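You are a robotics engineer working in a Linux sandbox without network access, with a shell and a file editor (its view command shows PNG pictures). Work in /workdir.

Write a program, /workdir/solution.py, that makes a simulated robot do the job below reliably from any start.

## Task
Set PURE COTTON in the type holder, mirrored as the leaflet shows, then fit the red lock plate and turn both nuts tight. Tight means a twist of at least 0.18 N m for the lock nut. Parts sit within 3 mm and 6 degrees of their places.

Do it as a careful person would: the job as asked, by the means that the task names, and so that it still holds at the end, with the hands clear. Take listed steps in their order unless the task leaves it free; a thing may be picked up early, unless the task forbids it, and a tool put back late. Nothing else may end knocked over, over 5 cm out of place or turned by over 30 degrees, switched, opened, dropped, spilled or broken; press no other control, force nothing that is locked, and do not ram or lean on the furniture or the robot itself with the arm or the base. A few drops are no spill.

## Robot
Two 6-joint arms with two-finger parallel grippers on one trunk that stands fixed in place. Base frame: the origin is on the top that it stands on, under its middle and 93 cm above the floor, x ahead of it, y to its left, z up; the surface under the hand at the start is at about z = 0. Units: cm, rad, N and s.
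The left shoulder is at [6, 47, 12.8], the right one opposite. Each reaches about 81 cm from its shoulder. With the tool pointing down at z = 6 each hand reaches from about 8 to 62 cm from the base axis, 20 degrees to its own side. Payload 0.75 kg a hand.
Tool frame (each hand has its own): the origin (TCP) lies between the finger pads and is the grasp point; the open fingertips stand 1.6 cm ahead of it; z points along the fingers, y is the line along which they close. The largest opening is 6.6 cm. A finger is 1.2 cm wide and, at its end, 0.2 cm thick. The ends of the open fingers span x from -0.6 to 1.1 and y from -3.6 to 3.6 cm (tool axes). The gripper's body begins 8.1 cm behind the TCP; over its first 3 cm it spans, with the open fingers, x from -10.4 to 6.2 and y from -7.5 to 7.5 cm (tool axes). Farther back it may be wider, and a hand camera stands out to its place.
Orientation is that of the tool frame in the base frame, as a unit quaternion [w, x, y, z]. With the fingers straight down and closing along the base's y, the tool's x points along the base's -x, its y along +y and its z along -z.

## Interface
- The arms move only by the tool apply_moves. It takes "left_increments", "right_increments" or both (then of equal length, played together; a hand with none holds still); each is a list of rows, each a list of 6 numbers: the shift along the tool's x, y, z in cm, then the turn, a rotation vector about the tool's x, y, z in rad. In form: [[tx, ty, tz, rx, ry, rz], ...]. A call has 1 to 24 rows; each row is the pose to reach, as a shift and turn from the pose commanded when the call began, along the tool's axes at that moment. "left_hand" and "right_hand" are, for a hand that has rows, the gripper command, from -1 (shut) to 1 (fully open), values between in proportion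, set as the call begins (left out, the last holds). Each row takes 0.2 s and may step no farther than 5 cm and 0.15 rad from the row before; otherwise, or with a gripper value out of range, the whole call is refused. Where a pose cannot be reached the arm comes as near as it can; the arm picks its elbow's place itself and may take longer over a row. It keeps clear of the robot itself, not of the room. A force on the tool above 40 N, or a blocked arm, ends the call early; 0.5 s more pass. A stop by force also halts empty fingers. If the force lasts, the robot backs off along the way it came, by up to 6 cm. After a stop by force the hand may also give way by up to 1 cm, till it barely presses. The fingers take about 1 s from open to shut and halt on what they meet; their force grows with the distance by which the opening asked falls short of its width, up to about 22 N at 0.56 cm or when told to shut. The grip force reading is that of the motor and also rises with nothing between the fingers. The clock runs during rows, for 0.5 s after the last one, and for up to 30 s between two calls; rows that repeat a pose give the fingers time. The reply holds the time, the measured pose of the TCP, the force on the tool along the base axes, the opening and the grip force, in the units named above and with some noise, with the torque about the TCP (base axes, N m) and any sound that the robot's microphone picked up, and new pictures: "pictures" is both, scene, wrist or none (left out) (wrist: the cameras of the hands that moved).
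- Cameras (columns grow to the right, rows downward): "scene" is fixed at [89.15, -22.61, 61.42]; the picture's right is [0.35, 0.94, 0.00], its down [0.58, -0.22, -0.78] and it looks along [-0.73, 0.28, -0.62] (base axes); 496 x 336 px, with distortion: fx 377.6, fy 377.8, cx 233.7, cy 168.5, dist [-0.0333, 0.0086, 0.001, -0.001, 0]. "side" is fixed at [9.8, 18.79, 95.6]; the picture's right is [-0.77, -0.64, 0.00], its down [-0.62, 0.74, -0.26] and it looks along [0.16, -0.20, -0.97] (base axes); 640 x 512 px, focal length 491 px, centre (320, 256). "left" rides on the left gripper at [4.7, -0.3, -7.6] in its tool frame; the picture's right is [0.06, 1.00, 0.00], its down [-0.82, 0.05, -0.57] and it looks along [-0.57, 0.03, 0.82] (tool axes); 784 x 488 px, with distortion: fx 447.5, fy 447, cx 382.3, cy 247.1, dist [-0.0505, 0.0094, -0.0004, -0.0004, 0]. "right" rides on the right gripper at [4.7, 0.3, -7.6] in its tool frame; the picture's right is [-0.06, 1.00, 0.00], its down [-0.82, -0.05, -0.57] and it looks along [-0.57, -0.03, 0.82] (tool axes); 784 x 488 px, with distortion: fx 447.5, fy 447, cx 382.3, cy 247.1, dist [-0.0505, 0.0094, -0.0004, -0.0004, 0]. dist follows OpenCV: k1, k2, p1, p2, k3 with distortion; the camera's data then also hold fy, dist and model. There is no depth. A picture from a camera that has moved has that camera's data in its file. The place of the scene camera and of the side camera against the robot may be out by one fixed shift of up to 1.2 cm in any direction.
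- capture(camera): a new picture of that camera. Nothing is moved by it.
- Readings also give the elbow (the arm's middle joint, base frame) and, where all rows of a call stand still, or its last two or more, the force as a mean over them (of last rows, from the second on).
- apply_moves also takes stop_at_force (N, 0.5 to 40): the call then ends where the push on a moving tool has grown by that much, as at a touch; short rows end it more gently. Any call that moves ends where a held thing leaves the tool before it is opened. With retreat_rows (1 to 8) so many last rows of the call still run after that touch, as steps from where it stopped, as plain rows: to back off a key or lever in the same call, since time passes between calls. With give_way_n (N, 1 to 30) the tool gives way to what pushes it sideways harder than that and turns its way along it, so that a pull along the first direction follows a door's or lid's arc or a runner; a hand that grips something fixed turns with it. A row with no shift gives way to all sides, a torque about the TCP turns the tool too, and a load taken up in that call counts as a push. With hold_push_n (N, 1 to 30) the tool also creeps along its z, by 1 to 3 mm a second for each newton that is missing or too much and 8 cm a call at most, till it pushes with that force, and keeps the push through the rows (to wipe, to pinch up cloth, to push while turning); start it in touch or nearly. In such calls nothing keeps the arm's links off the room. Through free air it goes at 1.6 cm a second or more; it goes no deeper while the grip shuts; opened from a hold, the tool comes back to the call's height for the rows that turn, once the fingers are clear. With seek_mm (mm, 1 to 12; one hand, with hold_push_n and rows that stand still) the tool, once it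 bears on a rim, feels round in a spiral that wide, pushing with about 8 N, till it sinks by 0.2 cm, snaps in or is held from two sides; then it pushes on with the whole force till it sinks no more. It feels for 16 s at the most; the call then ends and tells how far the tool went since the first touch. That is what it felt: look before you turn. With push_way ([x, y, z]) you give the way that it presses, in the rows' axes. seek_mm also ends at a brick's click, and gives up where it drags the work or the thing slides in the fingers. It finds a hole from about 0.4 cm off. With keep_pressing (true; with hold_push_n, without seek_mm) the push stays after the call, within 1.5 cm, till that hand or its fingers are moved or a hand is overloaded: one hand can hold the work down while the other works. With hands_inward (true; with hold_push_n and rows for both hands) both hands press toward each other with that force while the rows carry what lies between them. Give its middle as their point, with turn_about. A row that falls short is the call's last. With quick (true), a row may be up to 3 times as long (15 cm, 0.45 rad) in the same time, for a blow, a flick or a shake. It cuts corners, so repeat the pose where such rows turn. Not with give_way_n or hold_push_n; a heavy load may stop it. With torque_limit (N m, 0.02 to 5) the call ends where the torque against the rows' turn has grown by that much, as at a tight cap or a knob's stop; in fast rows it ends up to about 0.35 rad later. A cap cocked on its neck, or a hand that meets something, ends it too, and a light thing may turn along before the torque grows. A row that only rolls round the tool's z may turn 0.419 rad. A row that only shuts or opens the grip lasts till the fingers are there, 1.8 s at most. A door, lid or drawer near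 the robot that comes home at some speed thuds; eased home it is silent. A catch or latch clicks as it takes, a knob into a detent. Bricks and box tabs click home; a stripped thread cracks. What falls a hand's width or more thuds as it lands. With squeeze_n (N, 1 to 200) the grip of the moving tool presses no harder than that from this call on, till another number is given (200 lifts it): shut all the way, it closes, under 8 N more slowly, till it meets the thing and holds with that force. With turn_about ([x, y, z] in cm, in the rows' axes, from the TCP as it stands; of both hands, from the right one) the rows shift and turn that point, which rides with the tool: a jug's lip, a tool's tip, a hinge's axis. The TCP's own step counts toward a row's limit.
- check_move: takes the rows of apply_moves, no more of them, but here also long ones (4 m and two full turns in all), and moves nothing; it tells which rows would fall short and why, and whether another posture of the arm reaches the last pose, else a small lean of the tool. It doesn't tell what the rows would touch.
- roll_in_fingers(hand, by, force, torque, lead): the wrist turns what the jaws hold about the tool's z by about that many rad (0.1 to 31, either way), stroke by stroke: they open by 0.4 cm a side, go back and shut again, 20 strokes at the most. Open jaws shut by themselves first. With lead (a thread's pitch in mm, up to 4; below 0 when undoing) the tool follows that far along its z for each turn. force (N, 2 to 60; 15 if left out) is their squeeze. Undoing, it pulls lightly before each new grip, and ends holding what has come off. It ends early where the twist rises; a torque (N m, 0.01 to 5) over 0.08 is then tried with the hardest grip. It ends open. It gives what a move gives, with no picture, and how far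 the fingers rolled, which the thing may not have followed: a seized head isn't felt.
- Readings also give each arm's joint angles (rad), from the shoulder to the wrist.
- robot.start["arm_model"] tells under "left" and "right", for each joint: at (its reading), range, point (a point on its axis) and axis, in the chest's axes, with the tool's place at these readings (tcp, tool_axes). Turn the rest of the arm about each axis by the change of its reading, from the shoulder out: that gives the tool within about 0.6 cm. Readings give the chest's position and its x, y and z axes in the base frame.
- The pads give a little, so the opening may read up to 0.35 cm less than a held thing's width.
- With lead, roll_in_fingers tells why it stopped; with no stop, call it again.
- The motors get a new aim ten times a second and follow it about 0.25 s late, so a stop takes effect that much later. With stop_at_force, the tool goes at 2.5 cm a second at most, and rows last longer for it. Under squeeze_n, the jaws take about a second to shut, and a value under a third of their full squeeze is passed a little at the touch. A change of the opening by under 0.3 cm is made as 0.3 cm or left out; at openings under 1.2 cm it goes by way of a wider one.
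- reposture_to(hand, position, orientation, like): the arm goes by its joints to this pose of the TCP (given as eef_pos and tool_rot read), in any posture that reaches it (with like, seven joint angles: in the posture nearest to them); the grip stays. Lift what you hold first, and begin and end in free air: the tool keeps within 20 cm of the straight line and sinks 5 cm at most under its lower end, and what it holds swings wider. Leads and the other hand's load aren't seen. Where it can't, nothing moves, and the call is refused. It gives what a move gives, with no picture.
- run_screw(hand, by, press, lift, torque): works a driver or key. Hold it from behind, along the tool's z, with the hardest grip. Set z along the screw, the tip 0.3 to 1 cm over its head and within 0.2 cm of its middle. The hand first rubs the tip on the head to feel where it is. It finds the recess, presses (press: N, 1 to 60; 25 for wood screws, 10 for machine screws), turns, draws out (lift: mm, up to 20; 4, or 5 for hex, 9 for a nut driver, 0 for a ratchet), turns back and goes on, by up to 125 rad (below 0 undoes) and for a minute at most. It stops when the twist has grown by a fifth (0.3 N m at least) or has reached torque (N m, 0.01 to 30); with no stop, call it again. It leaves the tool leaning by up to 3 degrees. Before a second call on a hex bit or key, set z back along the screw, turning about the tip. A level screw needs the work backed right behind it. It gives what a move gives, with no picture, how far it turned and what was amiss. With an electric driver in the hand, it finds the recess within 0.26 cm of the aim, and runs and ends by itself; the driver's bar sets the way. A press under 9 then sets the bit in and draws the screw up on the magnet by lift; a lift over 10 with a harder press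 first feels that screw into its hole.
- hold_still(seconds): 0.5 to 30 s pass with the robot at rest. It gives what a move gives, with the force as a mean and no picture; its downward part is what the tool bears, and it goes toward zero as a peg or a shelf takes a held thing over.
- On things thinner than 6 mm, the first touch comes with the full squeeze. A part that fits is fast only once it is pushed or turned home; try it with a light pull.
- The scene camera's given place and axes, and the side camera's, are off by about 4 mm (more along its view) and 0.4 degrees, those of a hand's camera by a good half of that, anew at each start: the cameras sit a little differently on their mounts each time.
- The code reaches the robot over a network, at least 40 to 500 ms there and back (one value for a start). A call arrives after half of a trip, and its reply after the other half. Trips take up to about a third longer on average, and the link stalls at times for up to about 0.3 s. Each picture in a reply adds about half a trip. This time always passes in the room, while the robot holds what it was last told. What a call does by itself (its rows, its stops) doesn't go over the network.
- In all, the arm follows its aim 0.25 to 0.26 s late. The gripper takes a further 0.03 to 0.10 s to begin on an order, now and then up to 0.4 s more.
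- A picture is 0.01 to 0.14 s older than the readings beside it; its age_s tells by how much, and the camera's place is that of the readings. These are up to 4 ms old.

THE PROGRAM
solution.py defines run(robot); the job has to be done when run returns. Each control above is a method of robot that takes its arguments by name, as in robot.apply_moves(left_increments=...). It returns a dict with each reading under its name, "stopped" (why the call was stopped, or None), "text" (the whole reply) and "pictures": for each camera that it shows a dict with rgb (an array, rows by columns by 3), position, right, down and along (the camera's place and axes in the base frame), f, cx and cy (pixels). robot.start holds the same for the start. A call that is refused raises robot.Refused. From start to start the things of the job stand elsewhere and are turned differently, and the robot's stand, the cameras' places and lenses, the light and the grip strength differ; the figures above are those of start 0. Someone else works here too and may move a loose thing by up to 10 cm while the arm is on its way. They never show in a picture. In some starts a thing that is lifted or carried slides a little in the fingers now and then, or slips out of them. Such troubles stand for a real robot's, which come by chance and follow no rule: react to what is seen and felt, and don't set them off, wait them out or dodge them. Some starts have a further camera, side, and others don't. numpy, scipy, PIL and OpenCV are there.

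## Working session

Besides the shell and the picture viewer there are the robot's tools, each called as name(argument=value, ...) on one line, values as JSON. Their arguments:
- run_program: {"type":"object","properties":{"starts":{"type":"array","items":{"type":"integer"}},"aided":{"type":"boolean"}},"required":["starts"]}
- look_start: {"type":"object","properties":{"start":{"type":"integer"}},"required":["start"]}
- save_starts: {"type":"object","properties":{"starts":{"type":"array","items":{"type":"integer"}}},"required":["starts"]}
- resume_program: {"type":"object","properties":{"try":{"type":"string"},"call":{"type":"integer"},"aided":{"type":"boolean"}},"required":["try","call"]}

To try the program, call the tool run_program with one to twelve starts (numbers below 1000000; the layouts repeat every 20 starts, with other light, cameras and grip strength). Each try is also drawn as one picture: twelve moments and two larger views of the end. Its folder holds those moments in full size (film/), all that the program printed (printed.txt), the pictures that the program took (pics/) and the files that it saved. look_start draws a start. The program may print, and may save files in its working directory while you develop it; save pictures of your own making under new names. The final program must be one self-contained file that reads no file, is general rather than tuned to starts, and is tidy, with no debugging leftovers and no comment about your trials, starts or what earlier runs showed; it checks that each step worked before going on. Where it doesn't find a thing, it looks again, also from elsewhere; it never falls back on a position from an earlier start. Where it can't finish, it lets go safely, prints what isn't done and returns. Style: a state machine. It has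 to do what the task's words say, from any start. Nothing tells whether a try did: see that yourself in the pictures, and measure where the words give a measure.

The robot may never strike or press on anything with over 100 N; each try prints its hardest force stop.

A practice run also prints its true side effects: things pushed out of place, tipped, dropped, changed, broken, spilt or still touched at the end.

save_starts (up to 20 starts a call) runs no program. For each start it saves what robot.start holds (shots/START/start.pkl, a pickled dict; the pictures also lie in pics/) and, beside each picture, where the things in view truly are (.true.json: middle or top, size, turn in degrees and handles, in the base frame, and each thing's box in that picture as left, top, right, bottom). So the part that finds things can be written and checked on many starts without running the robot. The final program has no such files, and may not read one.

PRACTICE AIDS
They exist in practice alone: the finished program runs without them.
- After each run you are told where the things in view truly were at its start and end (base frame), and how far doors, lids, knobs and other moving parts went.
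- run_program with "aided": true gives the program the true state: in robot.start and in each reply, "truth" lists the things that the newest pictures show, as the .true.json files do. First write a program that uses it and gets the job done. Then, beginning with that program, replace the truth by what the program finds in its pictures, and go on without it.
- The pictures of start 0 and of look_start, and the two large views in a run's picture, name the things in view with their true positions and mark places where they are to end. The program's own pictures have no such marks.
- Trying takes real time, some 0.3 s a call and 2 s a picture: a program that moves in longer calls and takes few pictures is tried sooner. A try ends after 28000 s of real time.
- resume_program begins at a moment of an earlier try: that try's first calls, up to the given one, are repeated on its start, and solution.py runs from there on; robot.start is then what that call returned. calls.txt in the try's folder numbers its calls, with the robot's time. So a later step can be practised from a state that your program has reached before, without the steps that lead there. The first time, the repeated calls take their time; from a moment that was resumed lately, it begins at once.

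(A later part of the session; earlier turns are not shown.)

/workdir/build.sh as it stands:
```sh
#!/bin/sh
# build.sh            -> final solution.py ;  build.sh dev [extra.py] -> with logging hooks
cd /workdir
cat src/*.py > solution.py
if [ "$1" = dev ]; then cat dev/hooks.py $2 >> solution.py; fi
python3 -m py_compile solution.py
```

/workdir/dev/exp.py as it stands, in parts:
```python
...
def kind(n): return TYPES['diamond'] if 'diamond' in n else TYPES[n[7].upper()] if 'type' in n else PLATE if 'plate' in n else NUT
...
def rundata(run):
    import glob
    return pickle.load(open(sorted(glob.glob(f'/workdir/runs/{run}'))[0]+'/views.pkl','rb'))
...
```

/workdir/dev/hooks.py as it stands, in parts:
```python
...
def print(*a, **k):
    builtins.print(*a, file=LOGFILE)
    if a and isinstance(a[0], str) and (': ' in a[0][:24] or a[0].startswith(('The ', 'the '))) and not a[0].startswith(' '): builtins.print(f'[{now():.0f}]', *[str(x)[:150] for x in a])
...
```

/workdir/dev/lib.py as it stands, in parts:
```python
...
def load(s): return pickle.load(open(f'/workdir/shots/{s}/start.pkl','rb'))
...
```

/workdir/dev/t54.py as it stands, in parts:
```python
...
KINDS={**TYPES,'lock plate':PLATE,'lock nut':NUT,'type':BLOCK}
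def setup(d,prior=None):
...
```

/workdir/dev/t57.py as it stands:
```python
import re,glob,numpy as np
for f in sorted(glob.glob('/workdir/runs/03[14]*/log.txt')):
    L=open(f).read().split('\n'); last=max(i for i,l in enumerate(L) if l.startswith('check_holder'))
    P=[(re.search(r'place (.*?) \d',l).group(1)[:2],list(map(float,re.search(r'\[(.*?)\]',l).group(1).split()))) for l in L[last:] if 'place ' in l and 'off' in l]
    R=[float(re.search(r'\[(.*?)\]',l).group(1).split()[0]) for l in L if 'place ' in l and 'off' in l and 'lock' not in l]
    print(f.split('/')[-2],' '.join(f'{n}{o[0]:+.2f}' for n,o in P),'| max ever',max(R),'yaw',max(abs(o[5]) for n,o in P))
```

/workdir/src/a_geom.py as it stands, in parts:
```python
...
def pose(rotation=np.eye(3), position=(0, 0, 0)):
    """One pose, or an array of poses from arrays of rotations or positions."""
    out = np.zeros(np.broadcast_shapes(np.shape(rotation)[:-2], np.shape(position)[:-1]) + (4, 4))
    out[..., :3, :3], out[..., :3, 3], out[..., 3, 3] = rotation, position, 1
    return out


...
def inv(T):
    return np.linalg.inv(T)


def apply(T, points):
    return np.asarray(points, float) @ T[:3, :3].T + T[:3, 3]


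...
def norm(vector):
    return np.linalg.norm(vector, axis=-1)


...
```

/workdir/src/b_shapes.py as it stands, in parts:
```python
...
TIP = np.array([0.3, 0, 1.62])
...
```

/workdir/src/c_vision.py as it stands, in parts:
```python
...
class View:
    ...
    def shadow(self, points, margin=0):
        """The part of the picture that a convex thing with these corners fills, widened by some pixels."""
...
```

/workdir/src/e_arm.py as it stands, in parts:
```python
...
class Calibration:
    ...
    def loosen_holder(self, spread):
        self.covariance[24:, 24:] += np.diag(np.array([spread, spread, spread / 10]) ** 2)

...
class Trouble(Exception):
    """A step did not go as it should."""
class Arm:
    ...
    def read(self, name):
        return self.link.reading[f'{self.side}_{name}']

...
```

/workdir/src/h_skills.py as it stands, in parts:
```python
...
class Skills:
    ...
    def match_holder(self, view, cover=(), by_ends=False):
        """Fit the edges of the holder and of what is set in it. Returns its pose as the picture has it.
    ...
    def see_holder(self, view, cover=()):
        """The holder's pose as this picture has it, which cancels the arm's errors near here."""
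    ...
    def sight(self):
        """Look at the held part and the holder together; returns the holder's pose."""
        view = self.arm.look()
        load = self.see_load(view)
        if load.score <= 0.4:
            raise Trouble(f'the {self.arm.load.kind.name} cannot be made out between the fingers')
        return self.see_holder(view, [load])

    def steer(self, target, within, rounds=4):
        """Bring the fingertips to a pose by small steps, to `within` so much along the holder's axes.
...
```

```bash
cd /workdir; cp -r src backups/src8; cat dev/t54.py; cat src/e_arm.py
```

```text
from exp import *
st=load(0)
KINDS={**TYPES,'lock plate':PLATE,'lock nut':NUT,'type':BLOCK}
def setup(d,prior=None):
    v=mkview(d); s=Skills.__new__(Skills); s.calibration=c=Calibration(); c.mean,c.covariance=d['cal'][0].copy(),d['cal'][1].copy()
    if prior is not None: c.mean[24:]=prior[0,3],prior[1,3],yaw_of(prior)
    s.bench=Bench(d['mat'],c)
    for p,(n,T,f) in zip(s.bench.places,d['places']): p.spot,p.filled=T,f
    K=Kinematics(d['side'],st); first=0 if d['side']=='left' else 12
    base=lambda m: K.forward(d['q']+m[first:first+6])@CAMERA_MOUNT[d['side']]@twist_to_pose(m[first+6:first+12])
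    fix=v.pose@inv(base(c.mean)); v.camera_model=lambda m: fix@base(m)
    cover=[Body(KINDS[d['load'][0]].shape,inv(d['mount'])@d['seen_load'],held=True)] if 'seen_load' in d else []
    return s,v,cover
def trueH(d):
    t=next((t for t in d['truth'] or [] if 'holder' in t['name']),None)
    return t and flat_pose(*t['centre'][:2],MAT_TOP,t['yaw']*DEG)
if __name__=='__main__':
  for run in sorted(glob.glob('/workdir/runs/'+sys.argv[1])):
    D=rundata(run.split('/')[-1]); I=[i for i,d in enumerate(D) if d['state']=='set_part' and not any(f for _,_,f in d['places']) and 'seen_holder' in d and trueH(d) is not None]
    ref=next(d for d in D if d['state']=='release'); err=(ref['seen_holder']-trueH(ref))[:3,3]
    out=[]
    for i in I:
        d=D[i]; H=shift(*err)@trueH(d); H[:3,:3]=ref['seen_holder'][:3,:3]; H[2,3]=MAT_TOP; row=[]
        for dx in (0,-.45,.45):
            s,v,cover=setup(d,H@shift(dx,0,0)); s.calibration.loosen_holder(.2); m=s.match_holder(v,cover)
            row.append('%+.2f(%.0f)'%((inv(H)@m.holder)[0,3],100*m.score))
        out.append(f'#{i} '+' '.join(row))
    print(run[-3:],' | '.join(out))
# ---------------------------------------------------------------- the arms

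def turns(axis, angles):
    """Rotations about one of the coordinate axes, for an array of angles."""
    angles = np.asarray(angles, float)
    out = np.zeros(angles.shape + (3, 3))
    i, j = (axis + 1) % 3, (axis + 2) % 3
    out[..., axis, axis] = 1
    out[..., i, i] = out[..., j, j] = np.cos(angles)
    out[..., j, i] = np.sin(angles)
    out[..., i, j] = -out[..., j, i]
    return out


class Kinematics:
    """Closed-form kinematics of one arm; the left arm is the mirror image of the right."""
    JOINTS = [0, 1, 3, 4, 5, 6]
    TOOL_AXES = np.array([[0, 0, 1.], [0, 1, 0], [-1, 0, 0]])

    def __init__(self, side, start):
        model = start['arm_model'][side]
        points = np.array(model['point'])
        self.mirror = np.diag([1, -1 if side == 'left' else 1, 1, 1.])
        self.shoulder = points[1] + start['chest position']
        upper = points[3] - points[1]
        self.upper, self.fore, self.hand = norm(upper), norm(points[5] - points[3]), norm(model['tcp'] - points[5])
        reach = turns(2, model['at'][0]).T @ self.mirror[:3, :3] @ upper
        self.crank = np.arctan2(reach[0], reach[2]) - model['at'][1]
        self.limits = np.array(model['range'])[self.JOINTS]

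    def forward(self, q):
        q = np.moveaxis(q, -1, 0)
        upper = turns(2, q[0]) @ turns(1, q[1] + self.crank)
        fore = turns(2, q[0]) @ turns(1, q[1] + q[2] - np.pi / 2)
        tool = fore @ turns(0, q[3]) @ turns(1, q[4]) @ turns(0, q[5]) @ self.TOOL_AXES
        place = upper[..., 2] * self.upper + fore[..., 0] * self.fore + tool[..., 2] * self.hand
        return shift(*self.shoulder) @ self.mirror @ pose(tool, place) @ self.mirror

    def inverse(self, T):
        """Joint angles for one pose or an array of poses, and by how much the arm is short of stretched."""
        T = self.mirror @ shift(*-self.shoulder) @ T @ self.mirror
        wrist = T[..., :3, 3] - self.hand * T[..., :3, 2]
        swing, distance = np.arctan2(wrist[..., 1], wrist[..., 0]), norm(wrist)
        bend = np.arccos(np.clip((distance ** 2 - self.upper ** 2 - self.fore ** 2) / (2 * self.upper * self.fore), -1, 1))
        lift = (np.arctan2(norm(wrist[..., :2]), wrist[..., 2]) - self.crank
                - np.arctan2(self.fore * np.sin(bend), self.upper + self.fore * np.cos(bend)))
        fore = turns(2, swing) @ turns(1, lift + bend + self.crank - np.pi / 2)
        M = np.swapaxes(fore, -1, -2) @ T[..., :3, :3] @ self.TOOL_AXES.T
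        q = np.stack([swing, lift, bend + self.crank, np.arctan2(M[..., 1, 0], -M[..., 2, 0]),
                      np.arccos(np.clip(M[..., 0, 0], -1, 1)), np.arctan2(M[..., 0, 1], M[..., 0, 2])], -1)
        return q, self.upper + self.fore - distance


class Calibration:
    """Kalman filter over each arm's joint offsets and camera mount, and the holder's place on the mat."""
    PER_ARM = np.array([0.012, 0.015, 0.02, 0.05, 0.05, 0.05, 0.25, 0.25, 0.25, 0.005, 0.005, 0.005])
    PLAY = np.array([0.08, 0.08, 0.09, 0.007, 0.007, 0.005])

    def __init__(self):
        self.mean = np.zeros(27)
        self.covariance = np.diag(np.r_[self.PER_ARM, self.PER_ARM, 3, 3, 0.2] ** 2)

    def holder(self, mean=None):
        x, y, yaw = (self.mean if mean is None else mean)[24:]
        return flat_pose(x, y, MAT_TOP, yaw)

    def put_holder(self, T, spread):
        self.mean[24:] = T[0, 3], T[1, 3], yaw_of(T)
        self.covariance[24:] = self.covariance[:, 24:] = 0
        self.loosen_holder(spread)

    def loosen_holder(self, spread):
        self.covariance[24:, 24:] += np.diag(np.array([spread, spread, spread / 10]) ** 2)

    def linearise(self, predict):
        """A predicted pose, and how it changes (along its own axes) with the filter's state."""
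        base = predict(self.mean)
        back = inv(base)
        J = np.zeros((6, len(self.mean)))
        for k in range(len(self.mean)):
            D = (back @ predict(self.mean + 1e-5 * (np.arange(len(self.mean)) == k))) / 1e-5
            J[:, k] = D[0, 3], D[1, 3], D[2, 3], D[2, 1], D[0, 2], D[1, 0]
        return base, J

    def doubt(self, predict):
        """The covariance of a predicted pose."""
        J = self.linearise(predict)[1]
        return J @ self.covariance @ J.T + np.diag(self.PLAY ** 2)

    def update(self, predict, measured, info, play, gate=40):
        """Take in a measured pose unless it is too far from the predicted one."""
        noise = np.linalg.inv(info + np.diag([0.1] * 3 + [10] * 3)) + np.diag(np.square(play))
        before = self.mean.copy()
        for _ in range(2):
            predicted, J = self.linearise(predict)
            miss = pose_to_twist(inv(predicted) @ measured) + J @ (self.mean - before)
            total = J @ self.covariance @ J.T + noise
            if miss @ np.linalg.solve(total, miss) > gate:
                self.mean = before
                return False
            gain = self.covariance @ J.T @ np.linalg.inv(total)
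            self.mean = before + gain @ miss
        self.covariance = self.covariance - gain @ total @ gain.T
        return True


class Trouble(Exception):
    """A step did not go as it should."""


class Arm:
    """One arm. Poses given to and returned by it are true ones, as far as the calibration knows.

    `load` is the part that it holds, with its pose in the tool frame. `sag` is how far the joints would
    rest from their commands if they had no friction.
    """
    FULL_GAP = 6.6

    def __init__(self, side, link, calibration):
        self.side, self.link, self.calibration = side, link, calibration
        self.kinematics = Kinematics(side, link.reading)
        self.first, self.hand_of = (0, -1) if side == 'left' else (12, 1)
        self.command, self.sag = self.kinematics.forward(self.angles), np.zeros(6)
        self.load = self.open_view = None
        self.calibrated, self.surveyed = False, 0

    def read(self, name):
        return self.link.reading[f'{self.side}_{name}']

    @property
    def angles(self):
        """The joints as they are read."""
        return np.array(self.read('joint angles'))[Kinematics.JOINTS]

    @property
    def joints(self):
        """The joints as they are commanded."""
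        return self.kinematics.inverse(self.command)[0]

    @property
    def rolled(self):
        """How far the last joint has turned about the tool's z."""
        return self.hand_of * self.joints[5]

    @property
    def friction(self):
        """How far friction lets each joint trail its command; the shoulder's grows with the reach."""
        return np.array([2, 0.37 * norm((self.command[:3, 3] - self.kinematics.shoulder)[:2]), 6.5, 2.5, 3.2, 2.5]) / 1000

    @property
    def offsets(self):
        return self.calibration.mean[self.first:self.first + 6]

    @property
    def gap(self):
        return self.read('finger_gap')

    @property
    def twist(self):
        """The torque that resists the tool's rolling forward."""
        return -np.dot(self.read('wrist_torque'), self.command[:3, 2])

    def mount(self, mean=None):
        mean = self.calibration.mean if mean is None else mean
        return CAMERA_MOUNT[self.side] @ twist_to_pose(mean[self.first + 6:self.first + 12])

    def tool_model(self):
        """The tool's present true pose as a function of the calibration's state."""
        q = self.angles
        return lambda mean: self.kinematics.forward(q + mean[self.first:self.first + 6])

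    @property
    def tool(self):
        return self.tool_model()(self.calibration.mean)

    @property
    def carried(self):
        return Part(self.load.kind, self.tool @ self.load.pose)

    def joints_for(self, T):
        return self.kinematics.inverse(T)[0] - self.offsets

    def can_reach(self, T, slack=1.0):
        q, left = self.kinematics.inverse(T)
        q = q - self.offsets
        low, high = self.kinematics.limits.T
        return (left > slack) & (q > low + 0.13).all(-1) & (q < high - 0.13).all(-1) & (q[..., 4] > 0.3) & (abs(q[..., 3]) < 1.7)

    def effort(self, T):
        """Roughly the seconds that it takes to get to a pose."""
        return (abs(self.joints_for(T) - self.joints) * (2.5, 2.5, 2, 1.4, 1.4, 1.4)).max(-1)

    def path(self, stations, step):
        """Commanded poses that take the joints through these stations in steps that a row can make."""
        out = []
        for a, b in zip(stations, stations[1:]):
            for count in range(1, 200):
                poses = self.kinematics.forward(np.linspace(a, b, count + 1))
                steps = inv(poses[:-1]) @ poses[1:]
                if norm(steps[:, :3, 3]).max() <= step and norm(rotvec(steps[:, :3, :3])).max() <= 0.14:
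                    break
            out += list(poses[1:])
        return out

    def play(self, poses, opening=None, **options):
        """Send commanded poses (as they would be read); returns why the arm stopped early, if it did."""
        if opening is not None:
            options[f'{self.side}_hand'] = float(np.clip(2 * opening / self.FULL_GAP - 1, -1, 1))
        stopped = None
        for first in range(0, len(poses), 24):
            batch = poses[first:first + 24]
            options[f'{self.side}_increments'] = [pose_to_twist(inv(self.command) @ T).tolist() for T in batch]
            reply = self.link.call('apply_moves', **options)
            stopped = reply['stopped'] or ('out of reach' if 'out of reach' in reply['text'] else None)
            self.command = self.kinematics.forward(self.angles) if stopped else batch[-1]
            if stopped:
                break
        if self.load and self.gap < 1.2:
            raise Trouble(f'the {self.load.kind.name} slipped out of the {self.side} hand')
        return stopped

    def move(self, poses, **options):
        stopped = self.play(poses, **options)
        if stopped:
            raise Trouble(f'the {self.side} arm was stopped: {stopped}')

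    def follow(self, start, end, up, **options):
        """Take the joints from start to end with the shoulder raised by `up`.

        The shoulder comes down last, so that friction leaves the tool a little high and never low.
        """
        shoulder, trail = np.eye(6)[1], self.friction[1] + self.sag[1]
        first, last = start - shoulder * (up + trail), end - shoulder * max(up + trail, 0.075)
        poses = self.path([self.joints, first, last], 4.) + self.path([last, end], 2.5)
        self.move(poses + poses[-1:], **options)
        self.sag[1] = self.angles[1] - end[1] + self.friction[1]

    def nudge(self, target, step=0.5, **options):
        """Go to a pose nearby.

        Each joint's command first leaps ahead by what friction will take up. In the end it comes back
        to where the joint is not strained, so that this does not creep on.
        """
        here, there, friction = self.angles, self.joints_for(target), self.friction
        self.sag = np.clip(self.sag, here - self.joints - friction, here - self.joints + friction)
        lead = friction * np.clip((there - here) / 0.003, -1, 1) - self.sag
        poses = self.path([self.joints, here + lead], 4.) + self.path([here + lead, there + lead], step)
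        self.move(poses + [poses[-1], self.kinematics.forward(there - self.sag)], **options)
        self.sag += 0.7 * (self.angles - there)

    def trim(self, by):
        """Shift the fingertips a little with the wrist alone, which has the least friction."""
        wrist, tip = apply(self.tool, [-Z * self.kinematics.hand, TIP])
        self.nudge(pose(turn_between(tip - wrist, tip + by - wrist), wrist) @ shift(*-wrist) @ self.tool)

    def lift(self, by):
        self.nudge(shift(*by) @ self.tool, 1.5)

    def aim_higher(self, by):
        """Shift the command alone, which changes how hard the soft arm bears down on what it holds."""
        self.move([shift(0, 0, by) @ self.command])

    def feel(self):
        """Press down lightly and feel round in a small spiral, till the load sinks onto its stud."""
        self.play([self.command] * 3, hold_push_n=2, seek_mm=3, push_way=(-self.tool[2, :3]).tolist())
        self.command = self.kinematics.forward(self.angles)

    def roll(self, by, rate, **options):
        """Turn the last joint alone, at `rate` a row."""
        shares = np.linspace(0, 1, int(np.ceil(abs(by) / rate)) + 1)[1:]
        return self.play([self.command @ pose(rot(Z * by * share)) for share in [*shares, 1, 1]], **options)

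    def grip(self, opening, rows=3):
        self.play([self.command] * rows, opening)

    def look(self):
        """A picture from the hand's camera, with its calibrated pose and the fingers masked out."""
        view = View(self.link.robot.capture(camera=self.side)['pictures'][self.side])
        tool = self.tool_model()
        view.camera_model = lambda mean: tool(mean) @ self.mount(mean)
        view.pose = view.camera_model(self.calibration.mean)
        self.hide_fingers(view)
        return view

    def hide_fingers(self, view):
        for solid in FINGER_SOLIDS:
            for points in on_fingers(solid, self.gap):
                view.clear &= ~view.shadow(apply(view.pose @ inv(self.mount()), points), 4)

    def would_show(self, tools, points):
        """For each tool pose and each point, whether a type there would be seen well enough to be read."""
        cameras = tools @ self.mount()
        pixels = self.open_view.pixels(carry(inv(cameras), points))
        rays = cameras[:, None, :3, 3] - points
        return self.open_view.sees(pixels) & (norm(rays) < 36) & (angle_between(rays, Z) < 42 * DEG)

    def calibrate_mount(self, picture):
        """Find where the camera sits from the outline of the open fingers."""
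        view = View(picture)
        fingers = Body(Shape([line for lines in on_fingers(FINGER_EDGES, self.gap) for line in lines], spacing=0.15), np.eye(4))
        view.pose = self.mount()
        self.open_view = View(picture)
        self.hide_fingers(self.open_view)
        self.open_view.clear = cv2.distanceTransform(np.uint8(self.open_view.clear), cv2.DIST_L2, 3) > 32
        doubt = np.diag(self.calibration.PER_ARM[6:] ** 2)
        best = 0, None, None
        for offset in np.vstack([np.zeros(3), corners((-0.22,) * 3, (0.22,) * 3)]):
            mount, info = fit(view, [fingers], (20, 12, 7, 4, 2), doubt=doubt, start=view.pose @ shift(*offset))
            if fingers.score > best[0]:
                best = fingers.score, mount, info
        return best[0] > 0.7 and self.calibration.update(self.mount, best[1], best[2], [0.02, 0.02, 0.03, 0.002, 0.002, 0.002])


class Link:
    """The robot and its newest readings."""

    def __init__(self, robot):
        self.robot, self.reading = robot, robot.start

    def call(self, name, **arguments):
        self.reading = getattr(self.robot, name)(**arguments)
        return self.reading
```

```bash
cd /workdir/dev; python3 t57.py; cat judge.py
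```

```text
031_start160 di+0.00 E-0.00 R+0.01 U-0.02 N+0.00 O+0.02 T+0.00 T-0.01 P-0.02 di-0.03 O+0.02 C+0.08 lo-0.03 lo+0.00 lo-0.01 | max ever 0.21 yaw 0.78
031_start161 di+0.02 E-0.00 R+0.00 U-0.02 N+0.01 O+0.02 T+0.01 T+0.00 P-0.01 di-0.00 O+0.05 C+0.15 lo+0.01 lo-0.02 lo-0.02 | max ever 0.17 yaw 0.47
031_start162 di+0.00 E-0.01 R+0.00 U-0.02 N+0.01 O+0.04 T+0.04 T+0.02 P-0.03 di-0.02 O+0.06 C+0.10 lo-0.01 lo-0.02 lo-0.02 | max ever 0.1 yaw 0.36
031_start163 di-0.01 E-0.02 R+0.00 U-0.01 N-0.00 O+0.02 T+0.03 T+0.02 P-0.03 di-0.03 O+0.06 C+0.12 C+0.08 lo-0.00 lo+0.00 | max ever 0.17 yaw 0.51
031_start164 di+0.01 E+0.01 R+0.00 U-0.01 N+0.01 O+0.03 T+0.02 T+0.01 P-0.02 di+0.03 O+0.05 C+0.07 lo+0.02 lo-0.03 lo-0.02 | max ever 0.15 yaw 0.57
031_start165 di+0.02 E+0.02 R+0.02 U-0.00 N+0.03 O+0.06 T+0.04 T+0.03 P-0.01 di+0.00 O+0.06 C+0.27 lo-0.03 lo-0.03 lo-0.02 | max ever 0.27 yaw 0.95
031_start166 di+0.01 E-0.01 R+0.01 U-0.01 N+0.03 O+0.05 T+0.03 T+0.02 P+0.00 di+0.01 O+0.03 C+0.07 lo-0.01 lo-0.18 lo-0.02 | max ever 0.2 yaw 0.46
031_start167 di-0.04 E-0.05 R-0.04 U-0.05 N-0.03 O+0.06 T+0.09 T+0.10 P-0.03 di+0.04 O+0.11 C+0.29 lo-0.05 lo-0.18 lo-0.03 | max ever 0.29 yaw 0.81
031_start168 di-0.02 E+0.00 R+0.03 U-0.00 N+0.02 O+0.05 T+0.04 T+0.03 P-0.02 di-0.02 O+0.05 C+0.18 lo+0.00 lo-0.03 lo-0.01 | max ever 0.23 yaw 0.73
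031_start179 di+0.01 E+0.01 R+0.03 U-0.17 U-0.01 N+0.02 O+0.04 T+0.03 T+0.02 P+0.00 di-0.00 O+0.06 C+0.08 lo-0.01 lo-0.02 lo-0.02 | max ever 0.27 yaw 0.62
034_start169 di+0.02 E+0.02 R-0.02 U-0.02 N+0.02 O+0.03 T+0.01 T+0.00 P-0.02 di+0.01 O+0.05 C+0.11 lo+0.00 lo-0.02 lo-0.16 | max ever 0.18 yaw 2.13
034_start170 di+0.02 E-0.02 R-0.01 U-0.01 N+0.04 O+0.04 T+0.03 T+0.02 P-0.03 di+0.04 O+0.02 C+0.09 lo-0.02 lo-0.02 lo-0.01 | max ever 0.23 yaw 0.56
034_start171 di+0.00 E-0.02 R+0.00 U-0.01 N+0.02 O+0.04 T+0.02 T+0.01 P-0.02 di+0.06 O+0.03 C+0.07 lo+0.00 lo-0.19 lo-0.01 | max ever 0.21 yaw 0.47
034_start172 di+0.02 E+0.00 R+0.00 U-0.01 N+0.00 O+0.03 T+0.02 T+0.02 P-0.02 di+0.00 O+0.05 C+0.13 lo+0.02 lo-0.01 lo-0.02 | max ever 0.28 yaw 0.7
034_start173 di+0.04 E-0.02 R+0.01 U-0.01 N+0.03 O+0.05 T+0.01 T+0.01 P-0.00 di-0.01 O+0.06 C+0.19 lo-0.02 lo+0.00 lo-0.04 | max ever 0.19 yaw 0.47
034_start174 di+0.02 E+0.01 R+0.01 U-0.01 N-0.01 O+0.02 T+0.03 T+0.01 P+0.00 di+0.06 O+0.04 C+0.19 lo+0.01 lo+0.00 lo-0.09 | max ever 0.19 yaw 0.8
034_start175 di+0.01 E+0.00 R+0.02 U+0.00 N+0.03 O+0.06 T+0.04 T+0.03 P-0.00 di+0.00 O+0.03 C+0.10 lo-0.01 lo-0.17 lo-0.01 | max ever 0.21 yaw 0.88
034_start176 di+0.02 E+0.02 R+0.01 U-0.01 N+0.01 O+0.03 T+0.01 T+0.01 P-0.01 di-0.01 O+0.05 C+0.06 lo+0.02 lo-0.02 lo-0.02 | max ever 0.19 yaw 0.24
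034_start177 di+0.01 E-0.01 R+0.01 U+0.00 N+0.02 O+0.05 T+0.04 T+0.03 P-0.01 di-0.02 O+0.05 C+0.08 lo+0.03 lo-0.01 lo-0.01 | max ever 0.2 yaw 0.36
034_start178 di+0.04 E-0.04 R-0.02 U-0.03 N+0.02 O+0.03 T+0.03 T+0.02 P-0.05 di+0.01 O+0.04 C+0.06 lo-0.04 lo-0.01 lo-0.03 | max ever 0.19 yaw 0.45
import re,sys,glob,pickle,numpy as np
# judge.py RUNPREFIX : hitches and last verify lines
for r in sorted(glob.glob('/workdir/runs/'+sys.argv[1]+'*')):
    try: L=open(r+'/log.txt').read().split('\n')
    except OSError: continue
    tw=[l.split()[7] for l in L if 'roll 0.41' in l]
    print(r.split('/')[-1],'stops',sum(bool(re.search(r'roll [345]\..*stopped',l)) for l in L),'twists',' '.join(tw))
    print('    ',{k:sum(l.startswith(k+' t=') for l in L) for k in('pick','put_aside','inspect','begin_survey','push','recover')},[l for l in L if 'reply' in l][:4])
```

```bash
cd /workdir/runs; for r in 031_start165 031_start167 031_start168 034_start173 034_start174; do echo == $r; grep -n "place C\|place lock plate" $r/log.txt | cut -c1-120; done
```

```text
== 031_start165
620:      place C 0.89 n85 off [ 0.27 -0.   -0.01  0.23 -2.35 -0.33]
637:      place C 0.91 n94 off [ 0.22  0.01  0.07  0.44 -0.58  0.25]
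680:      place lock plate 0.85 n160 off [-0.   -0.01  0.01 -0.   -0.    0.18]
957:      place C 0.89 n120 off [ 0.27 -0.02  0.03 -0.12 -1.72 -0.11]
958:      place lock plate 0.86 n156 off [-0.03  0.02 -0.   -0.01 -0.01  0.19]
== 031_start167
370:      place C 0.82 n84 off [ 0.11 -0.02  0.01  0.02  0.03 -0.31]
680:      place C 0.83 n106 off [ 0.24 -0.04 -0.04 -0.25  0.35  0.25]
721:      place lock plate 0.93 n98 off [-0.   -0.02  0.01 -0.04  0.01 -0.36]
995:      place C 0.79 n101 off [ 0.29  0.01 -0.01  0.7  -0.83  0.81]
996:      place lock plate 0.77 n154 off [-0.05 -0.01 -0.   -0.   -0.02 -0.34]
== 031_start168
973:      place C 0.92 n87 off [ 0.23  0.01  0.04  0.2  -1.82 -0.69]
990:      place C 0.95 n104 off [ 0.23  0.02  0.    0.64 -1.42 -0.31]
1029:      place lock plate 0.93 n97 off [ 0.01  0.01 -0.   -0.01 -0.   -0.37]
1282:      place C 0.95 n99 off [ 0.18 -0.02 -0.02 -0.2  -0.26 -0.64]
1283:      place lock plate 0.88 n156 off [ 0.    0.04  0.   -0.01  0.02 -0.09]
== 034_start173
323:      place C 0.79 n113 off [ 0.07  0.    0.   -0.01  0.01 -0.01]
659:      place C 0.77 n102 off [ 0.09 -0.01  0.    0.01  0.03  0.24]
708:      place lock plate 0.91 n88 off [-0.02 -0.02 -0.   -0.03 -0.01  0.42]
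1022:      place C 0.84 n87 off [ 0.19  0.06  0.09  1.89 -0.65 -0.47]
1023:      place lock plate 0.82 n167 off [-0.02 -0.02  0.   -0.   -0.02  0.36]
== 034_start174
609:      place C 0.77 n91 off [ 0.1   0.    0.   -0.    0.03 -0.17]
700:      place C 0.89 n87 off [ 0.14  0.08  0.08  1.42  0.22 -0.1 ]
745:      place lock plate 0.87 n160 off [ 0.   -0.    0.01 -0.01  0.01  0.32]
999:      place C 0.89 n119 off [ 0.19  0.01  0.06 -0.1  -0.9   0.09]
1000:      place lock plate 0.92 n191 off [ 0.01 -0.01  0.    0.   -0.03  0.28]
```

```bash
cd /workdir/runs; sed -n 585,622p 031_start165/log.txt | cut -c1-150; echo; sed -n 940,975p 031_start168/log.txt | cut -c1-150; ls ../shots/5 ../shots/5/pics; python3 -c "
import json,glob
f=glob.glob('/workdir/shots/5/pics/*side*.true.json') or glob.glob('/workdir/shots/5/*/*.true.json')
print(f); d=json.load(open(f[0])); print(json.dumps(d)[:3000])"
```

```text
         nudge miss [ 0.14 -0.02  0.29]  F [-0. -1. -0.] t=645
        steer [ 0.14 -0.02  0.29]
         nudge miss [-0.02  0.18 -0.  ]  F [10.  8.  2.] t=647
         nudge miss [-0.08 -0.04  0.06] trim F [-7. -7. -4.] t=649
        steer [-0.1  -0.04  0.06]
pick t=649 cpu=44 left
         shut gap 2.11 gf 33.4
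         nudge miss [-0.01 -0.02 -0.57]  F [ 8.  7. -2.] t=653
set_part t=653 cpu=44 left
   look #87 left t=660
      load 0.89 n83 vs plan [-0.07  0.    0.01 -0.05 -0.3  -0.02] gap 2.11
      holder 0.84 off [ 0.   -0.09  0.15 -0.15  0.77  0.31] at [28.57 -3.85] -90.7 true [29.1, -3.9] -91.0
         nudge miss [ 0.21 -0.01  0.01]  F [-7. -3. -3.] t=663
         nudge miss [0.1  0.07 0.01] trim F [10.  3.  1.] t=664
        steer [ 0.11  0.06 -0.  ]
   look #88 left t=664
      load 0.85 n83 vs plan [-0.08  0.    0.02 -0.07 -0.1  -0.14] gap 2.11
      holder 0.84 off [-0.    0.07  0.14 -0.14  0.68 -0.15] at [28.64 -3.85] -90.8 true [29.1, -3.9] -91.0
         nudge miss [-0.13 -0.1  -0.56]  F [-4. -2. -4.] t=667
         nudge miss [-0.1   0.01 -0.23]  F [ 1.  0. -3.] t=668
        steer [-0.1   0.01 -0.23]
         nudge miss [0.17 0.03 0.21]  F [ 2. -0. -2.] t=670
         nudge miss [ 0.17 -0.09 -0.06]  F [14.  5. -2.] t=672
         nudge miss [0.17 0.04 0.14] trim F [ 2.  1. -7.] t=673
         nudge miss [-0.05 -0.1   0.05] trim F [-4. -3. -6.] t=675
        steer [-0.05 -0.15  0.08]
         nudge miss [-0.02 -0.13  0.19]  F [-8. -5. -6.] t=676
        steer [-0.02 -0.13  0.19]
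   look #89 left t=676
      load 0.65 n82 vs plan [-0.01 -0.01 -0.   -0.26 -1.36  0.04] gap 2.11
      holder 0.81 off [-0.15 -0.12  0.14 -0.38  0.69 -0.38] at [28.52 -3.7 ] -91.2 true [29.0, -3.7] -92.0
release t=676 cpu=45 left
         nudge miss [-0.05  0.1   0.22]  F [2. 1. 0.] t=681
   look #90 left t=683
      holder 0.84 off [-0.02  0.01  0.16 -0.22  0.77 -0.02] at [28.54 -3.68] -91.3 true [29.0, -3.7] -92.0
      place C 0.89 n85 off [ 0.27 -0.   -0.01  0.23 -2.35 -0.33]
check_holder t=683 cpu=46 left
   look #91 left t=688

         nudge miss [-0.04  0.23 -0.26]  F [ 2. -1. -2.] t=1491
         nudge miss [-0.07  0.01 -0.3 ]  F [-10.   4.  -1.] t=1492
         nudge miss [ 0.18 -0.08 -0.3 ]  F [ 4. -2. -3.] t=1494
         nudge miss [-0.1  -0.04  0.02]  F [-1. -1. -3.] t=1496
        steer [-0.1  -0.04  0.02]
pick t=1496 cpu=247 right
         shut gap 2.12 gf 33.3
         nudge miss [-0.   -0.   -0.31]  F [-3.  2. -4.] t=1500
set_part t=1500 cpu=247 right
   look #215 right t=1504
      load 0.88 n84 vs plan [ 0.03  0.    0.04  0.19 -0.23 -0.05] gap 2.12
      holder 0.89 off [ 0.09 -0.02 -0.04 -0.26  0.66  0.01] at [28.66 -4.29] -90.7 true [29.0, -4.2] -90.0
         nudge miss [ 0.06 -0.03  0.02]  F [-2.  0.  0.] t=1507
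        steer [ 0.06 -0.03  0.02]
   look #216 right t=1507
      load 0.83 n84 vs plan [ 0.03  0.01  0.03  0.32 -0.07 -0.06] gap 2.12
      holder 0.89 off [-0.03  0.04  0.08 -0.15  0.65 -0.  ] at [28.7  -4.26] -90.7 true [29.0, -4.2] -90.0
         nudge miss [ 0.14 -0.03 -0.13]  F [ 3. -2. -2.] t=1509
        steer [ 0.14 -0.03 -0.13]
         nudge miss [-0.11  0.01  0.14]  F [ 2. -1. -1.] t=1511
         nudge miss [ 0.23  0.06 -0.16]  F [ 2. -0. -1.] t=1512
         nudge miss [ 0.23 -0.   -0.  ] trim F [ 4. -1. -0.] t=1514
         nudge miss [ 0.17 -0.02 -0.  ] trim F [ 3. -1.  3.] t=1516
        steer [ 0.17  0.04 -0.16]
         nudge miss [ 0.07  0.04 -0.  ] trim F [ 2. -0.  2.] t=1517
        steer [0.07 0.08 0.09]
   look #217 right t=1517
      load 0.66 n81 vs plan [ 0.41  0.01 -0.22  0.41 -6.23 -0.07] gap 2.12
      holder 0.87 off [-0.07  0.04  0.05 -0.22  0.66  0.08] at [28.74 -4.19] -90.6 true [29.1, -4.1] -91.0
release t=1517 cpu=248 right
         nudge miss [-0.15 -0.22 -0.18]  F [ 5. -2. -3.] t=1522
   look #218 right t=1524
      holder 0.86 off [ 0.01 -0.01  0.04 -0.33  0.84 -0.09] at [28.73 -4.2 ] -90.7 true [29.1, -4.1] -91.0
      place C 0.92 n87 off [ 0.23  0.01  0.04  0.2  -1.82 -0.69]
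check_holder t=1524 cpu=248 right
   look #219 right t=1527
../shots/5:
pics
start.pkl

../shots/5/pics:
000_left.json
000_left.png
000_left.true.json
000_right.json
000_right.png
000_right.true.json
000_scene.json
000_scene.png
000_scene.true.json
000_side.json
000_side.png
000_side.true.json
['/workdir/shots/5/pics/000_side.true.json']
{"time_s": 0.0, "things": [{"name": "type holder", "centre": [29.0, -4.4, 2.7], "size": [17.8, 9.2, 3.1], "yaw": -90.0, "tilt": 0, "foot_top_z": [1.1, 4.2], "box": [242, 252, 341, 342]}, {"name": "diamond type", "centre": [42.3, 17.7, 2.3], "size": [2.1, 2.2, 2.3], "yaw": -155.0, "tilt": 0, "foot_top_z": [1.1, 3.4], "box": [144, 291, 162, 309]}, {"name": "letter e type", "centre": [48.5, -11.3, 2.3], "size": [1.6, 2.2, 2.3], "yaw": 129.0, "tilt": 0, "foot_top_z": [1.1, 3.4], "box": [259, 190, 273, 204]}, {"name": "letter r type", "centre": [31.7, 9.6, 2.3], "size": [1.8, 2.2, 2.3], "yaw": -21.0, "tilt": 0, "foot_top_z": [1.1, 3.4], "box": [211, 316, 226, 330]}, {"name": "letter u type", "centre": [25.8, -21.8, 2.3], "size": [2.0, 2.2, 2.3], "yaw": -22.0, "tilt": 0, "foot_top_z": [1.1, 3.4], "box": [368, 254, 381, 268]}, {"name": "letter p type", "centre": [47.7, 10.0, 2.3], "size": [1.7, 2.2, 2.3], "yaw": 25.0, "tilt": 0, "foot_top_z": [1.1, 3.4], "box": [167, 248, 177, 262]}, {"name": "diamond type", "centre": [38.3, -13.4, 2.3], "size": [2.1, 2.2, 2.3], "yaw": 162.0, "tilt": 0, "foot_top_z": [1.1, 3.4], "box": [296, 224, 310, 240]}, {"name": "letter n type", "centre": [16.5, -24.9, 2.3], "size": [1.9, 2.2, 2.3], "yaw": -161.0, "tilt": 0, "foot_top_z": [1.1, 3.4], "box": [407, 283, 423, 301]}, {"name": "letter o type", "centre": [13.9, 5.6, 1.0], "size": [2.0, 2.2, 2.3], "yaw": 149.0, "tilt": 90, "foot_top_z": [0.0, 2.1], "box": [280, 385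, 294, 400]}, {"name": "letter t type", "centre": [18.1, -15.6, 2.3], "size": [1.7, 2.2, 2.3], "yaw": -175.0, "tilt": 0, "foot_top_z": [1.1, 3.4], "box": [363, 303, 378, 319]}, {"name": "letter t type", "centre": [18.4, 0.0, 2.3], "size": [1.7, 2.2, 2.3], "yaw": -38.0, "tilt": 0, "foot_top_z": [1.1, 3.4], "box": [293, 349, 306, 360]}, {"name": "letter o type", "centre": [22.8, 13.7, 2.3], "size": [2.0, 2.2, 2.3], "yaw": -78.0, "tilt": 0, "foot_top_z": [1.1, 3.4], "box": [215, 366, 232, 384]}, {"name": "letter c type", "centre": [41.1, 11.4, 2.3], "size": [1.8, 2.2, 2.3], "yaw": 107.0, "tilt": 0, "foot_top_z": [1.1, 3.4]}, {"name": "lock plate", "centre": [40.1, 1.4, 1.6], "size": [5.2, 9.0, 0.9], "yaw": -95.0, "tilt": 0, "foot_top_z": [1.1, 2.0], "box": [231, 259, 247, 290]}, {"name": "lock nut", "centre": [32.4, 14.1, 1.8], "size": [2.5, 2.5, 1.3], "yaw": 43.0, "tilt": 0, "foot_top_z": [1.1, 2.4], "box": [189, 326, 203, 340]}, {"name": "lock nut", "centre": [47.3, -2.7, 1.8], "size": [2.5, 2.5, 1.3], "yaw": 178.0, "tilt": 0, "foot_top_z": [1.1, 2.4], "box": [226, 218, 239, 231]}]}
```

```bash
cd /workdir; python3 - <<'E'
p='src/h_skills.py'; s=open(p).read()
s=s.replace("""            raise Trouble(f'the {self.arm.load.kind.name} cannot be made out between the fingers')
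        return self.see_holder(view, [load])
""","""            raise Trouble(f'the {self.arm.load.kind.name} cannot be made out between the fingers')
        view.clear &= ~view.shadow(apply(view.pose @ load.pose, self.arm.load.kind.hull), 8)
        return self.see_holder(view)
""")
open(p,'w').write(s)
E
cat dev/exp.py | head -60
cat > dev/t58.py <<'E'
from t54 import *
# replay sightings with the held part masked
tot=0
for run in sorted(glob.glob('/workdir/runs/'+sys.argv[1])):
    D=rundata(run.split('/')[-1]); out=[]; n=0; lo=1; dd=[]
    for i,d in enumerate(D):
        if 'seen_holder' in d and d['state']=='set_part' and 'seen_load' in d:
            s,v,cover=setup(d); s.calibration.loosen_holder(.2)
            v.clear&=~v.shadow(apply(v.pose@cover[0].pose,KINDS[d['load'][0]].hull),8)
            m=s.match_holder(v,()); 
            # compare at the place where the load is
            p=apply(d['tool'],TIP); e=apply(inv(m.holder),p)-apply(inv(d['seen_holder']),p); n+=1; lo=min(lo,m.score); dd.append(e)
            if norm(e[:2])>.1 or m.score<.6: out.append(f"#{i}{d['load'][0][:7]} {e} {m.score:.2f}")
    print(run[-3:],n,'minscore %.2f'%lo,'std',np.std(dd,0),' | '.join(out),flush=True)
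E
./build.sh; cd dev; time python3 t58.py '034*'
```

```text
import sys; sys.path.insert(0,'/workdir/dev')
from lib import *
DOWN=np.diag([-1.,1,-1])
def toolR(yaw=0,pitch=0): return rot(Z*yaw*DEG)@DOWN@rot(Y*pitch*DEG)
class Rec:
    """logs every call"""
    def __init__(s,robot): s._r=robot; s.log=[]; s.start=robot.start; s.Refused=robot.Refused; s.tag=''; s.truth={}; s.note(robot.start)
    def note(s,r):
        if r.get('truth'): s.last_truth=r['truth']
    def __getattr__(s,n):
        f=getattr(s._r,n)
        def g(**k):
            r=f(**k); s.note(r); s.log.append((s.tag,n,k,{a:b for a,b in r.items() if a!='pictures'})); return r
        return g
class E:
    def __init__(s,robot,cal=None):
        s.robot=Rec(robot); s.link=Link(s.robot); s.cal=Calibration(); s.views=[]
        if cal: s.cal.mean,s.cal.covariance=pickle.load(open(cal,'rb'))
        s.arms={h:Arm(h,s.link,s.cal) for h in('left','right')}
        s.things=robot.start.get('truth')
        if not cal:
            for h,a in s.arms.items(): print('mount',h,a.calibrate_mount(robot.start['pictures'][h]))
            t=s.find('holder')[0]; s.cal.put_holder(flat_pose(*t['centre'][:2],0,t['yaw']*DEG),1.)
    def find(s,n): return [t for t in s.things if n in t['name']]
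    def look(s,a,tag=''):
        v=a.look(); v.tag=tag; v.gap=a.gap; v.mount=a.mount(); v.tool=a.tool; v.q=a.read_joints(); v.cmd=a.command; v.readp=a.read_pose()
        s.views.append({k:x for k,x in v.__dict__.items() if k not in('tone','camera_model','_strength')}); s.views[-1]['truth']=s.robot.last_truth
        return v
    def see_holder(s,a,tag='cal',cover=(),v=None):
        v=v or s.look(a,tag); cal=s.cal
        predict=lambda m: inv(cal.holder(m))@v.camera_model(m)
        sp=cal.spread(predict); b=Body(HOLDER,cal.holder()); d=norm(v.pose[:3,3]-b.pose[:3,3])
        reach=int(np.clip(2.5*v.focal[0]*np.hypot(sp[:2].max()/d,sp[3:5].max()),9,66)); n=int(2.5*sp[5]/(1.5*DEG))
        best=(0,None,None)
        for g in camera_guesses(v,[b],reach,np.arange(-n,n+1)*1.5*DEG,4,cover):
            c,info=fit(v,[b],sp*2,(10,7,5,3,2,2) if reach>25 else (5,3,2,2),g,cover)
            if b.score>best[0]: best=(b.score,c,info)
        ok=best[0]>.6 and cal.update(predict,inv(b.pose)@best[1],best[2],cal.PLAY)
        print(tag,a.side,'reach',reach,n,'score %.2f'%best[0],ok,'miss',pose_to_twist(inv(v.pose)@best[1])*[1,1,1,57,57,57],'holder',cal.mean[24:]*[1,1,57.3])
        s.views[-1]['fitted']=best[1]; s.views[-1]['holder']=b.pose
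        return best
    def aim(s,a,p,R,dist,row=110):
        ray=a.mount()[:3,:3]@unit(np.array([0,(row-247)/447,1]))
        return pose(R,np.array(p)-R@(a.mount()[:3,3]+ray*dist))
    def park(s,a): a.move(pose(toolR(0),[24,30 if a.side=='left' else -30,20]))
    def calibrate(s,a):
        H=s.cal.holder()[:3,3]; base=np.degrees(np.arctan2(*(H-a.kinematics.shoulder)[1::-1]))
        for yaw,pitch,roll,d in((0,10,0,24),(-70,0,12,20),(-140,15,0,22),(-30,25,-15,19),(70,0,-12,19),(140,15,0,22)):
            R=toolR(base+yaw,pitch)@rot(X*roll*DEG); T=s.aim(a,H+Z,R,d)
            if not a.can_reach(T): print('skip',yaw); continue
            a.move(T); s.see_holder(a)
    def save(s):
        pickle.dump(s.views,open('views.pkl','wb')); pickle.dump(s.robot.log,open('calls.pkl','wb')); pickle.dump((s.cal.mean,s.cal.covariance),open('cal.pkl','wb'))
def loadviews(run):
    out=[]
    for d in pickle.load(open(f'/workdir/runs/{run}/views.pkl','rb')):
        v=View.__new__(View); v.__dict__.update(d); v.tone=np.sqrt(v.rgb.astype(np.float32)+12); v._strength=None; out.append(v)
    return out
def rect(v,T,xs,ys,axes=(0,1)):
    g=np.zeros((len(ys),len(xs),3)); g[...,axes[0]]=xs[None]; g[...,axes[1]]=ys[:,None]
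169 45 minscore 0.71 std [0.02 0.01 0.01] 
170 45 minscore 0.68 std [0.01 0.   0.01] 
171 45 minscore 0.72 std [0.02 0.01 0.01] #25diamond [-0.15  0.01  0.02] 0.83
172 46 minscore 0.69 std [0.02 0.01 0.01] #25diamond [0.1 0.  0. ] 0.86
173 49 minscore 0.73 std [0.04 0.   0.01] #25N [ 0.12  0.   -0.  ] 0.89 | #28O [-0.21  0.    0.01] 0.92
174 45 minscore 0.74 std [0.01 0.01 0.01] 
175 51 minscore 0.58 std [0.12 0.01 0.02] #24diamond [-0.62  0.04 -0.02] 0.78 | #26diamond [-0.53  0.01  0.  ] 0.77 | #28diamond [-0.37  0.01 -0.01] 0.76 | #34diamond [-0. -0.  0.] 0.58
176 45 minscore 0.72 std [0.01 0.01 0.02] 
177 46 minscore 0.74 std [0.01 0.01 0.02] 
178 45 minscore 0.70 std [0.01 0.01 0.01] 
real	2m16.264s
user	2m13.945s
sys	0m0.797s
```

```bash
cd /workdir/runs; grep -A3 "look #2[4-9] " 034_start173/log.txt | grep "look\|holder\|place" | cut -c1-140; grep -A3 "look #3[0-1] " 034_start173/log.txt | grep "look\|holder\|place" | cut -c1-140; echo; grep -A3 "look #2[3-7] " 034_start171/log.txt | grep "look\|holder\|place" | cut -c1-140
```

```text
   look #24 right t=131
      holder 0.88 off [-0.07 -0.    0.    0.38 -0.02  0.13] at [25.58 -2.53] -31.7 true [25.7, -2.6] -32.0
   look #25 right t=142
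      holder 0.87 off [ 0.1  -0.02  0.02  0.43 -0.11 -0.09] at [25.66 -2.59] -31.8 true [25.7, -2.6] -32.0
   look #26 right t=147
      holder 0.89 off [-0.05  0.02  0.03  0.11 -0.18 -0.19] at [25.62 -2.55] -32.0 true [25.7, -2.6] -32.0
      place N 0.87 n130 off [ 0.03 -0.    0.01 -0.01 -0.01 -0.17]
   look #27 right t=151
   look #28 right t=164
      holder 0.90 off [-0.21  0.03  0.03  0.38 -0.05  0.12] at [25.46 -2.41] -31.8 true [25.7, -2.6] -32.0
   look #29 right t=167
      holder 0.86 off [ 0.17 -0.07  0.01  0.24 -0.29  0.06] at [25.57 -2.56] -31.8 true [25.7, -2.6] -32.0
   look #30 right t=177
      holder 0.85 off [0.03 0.08 0.03 0.04 0.37 0.12] at [25.63 -2.51] -31.7 true [25.7, -2.6] -32.0
   look #31 right t=183
      holder 0.89 off [-0.08 -0.05 -0.05 -0.04  0.22 -0.12] at [25.54 -2.51] -31.8 true [25.7, -2.6] -32.0
      place O 0.81 n126 off [0.03 0.01 0.   0.   0.   0.02]

   look #23 left t=120
      holder 0.85 off [ 0.17  0.02  0.11  0.09 -0.08 -0.33] at [27.09 -0.69] -76.0 true [27.4, -0.4] -76.0
   look #24 left t=124
      holder 0.86 off [ 0.08 -0.06  0.08 -0.    0.04 -0.16] at [27.05 -0.78] -76.2 true [27.4, -0.4] -76.0
   look #25 left t=136
      holder 0.82 off [-0.19 -0.   -0.01  0.09  0.05 -0.03] at [27.   -0.59] -76.2 true [27.4, -0.4] -76.0
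   look #26 left t=143
      holder 0.76 off [ 0.11 -0.03 -0.02 -0.07  0.5  -0.76] at [27.  -0.7] -77.0 true [27.4, -0.4] -76.0
      place diamond 0.83 n97 off [ 0.14 -0.02 -0.    0.03  0.01  0.67]
   look #27 right t=153
```

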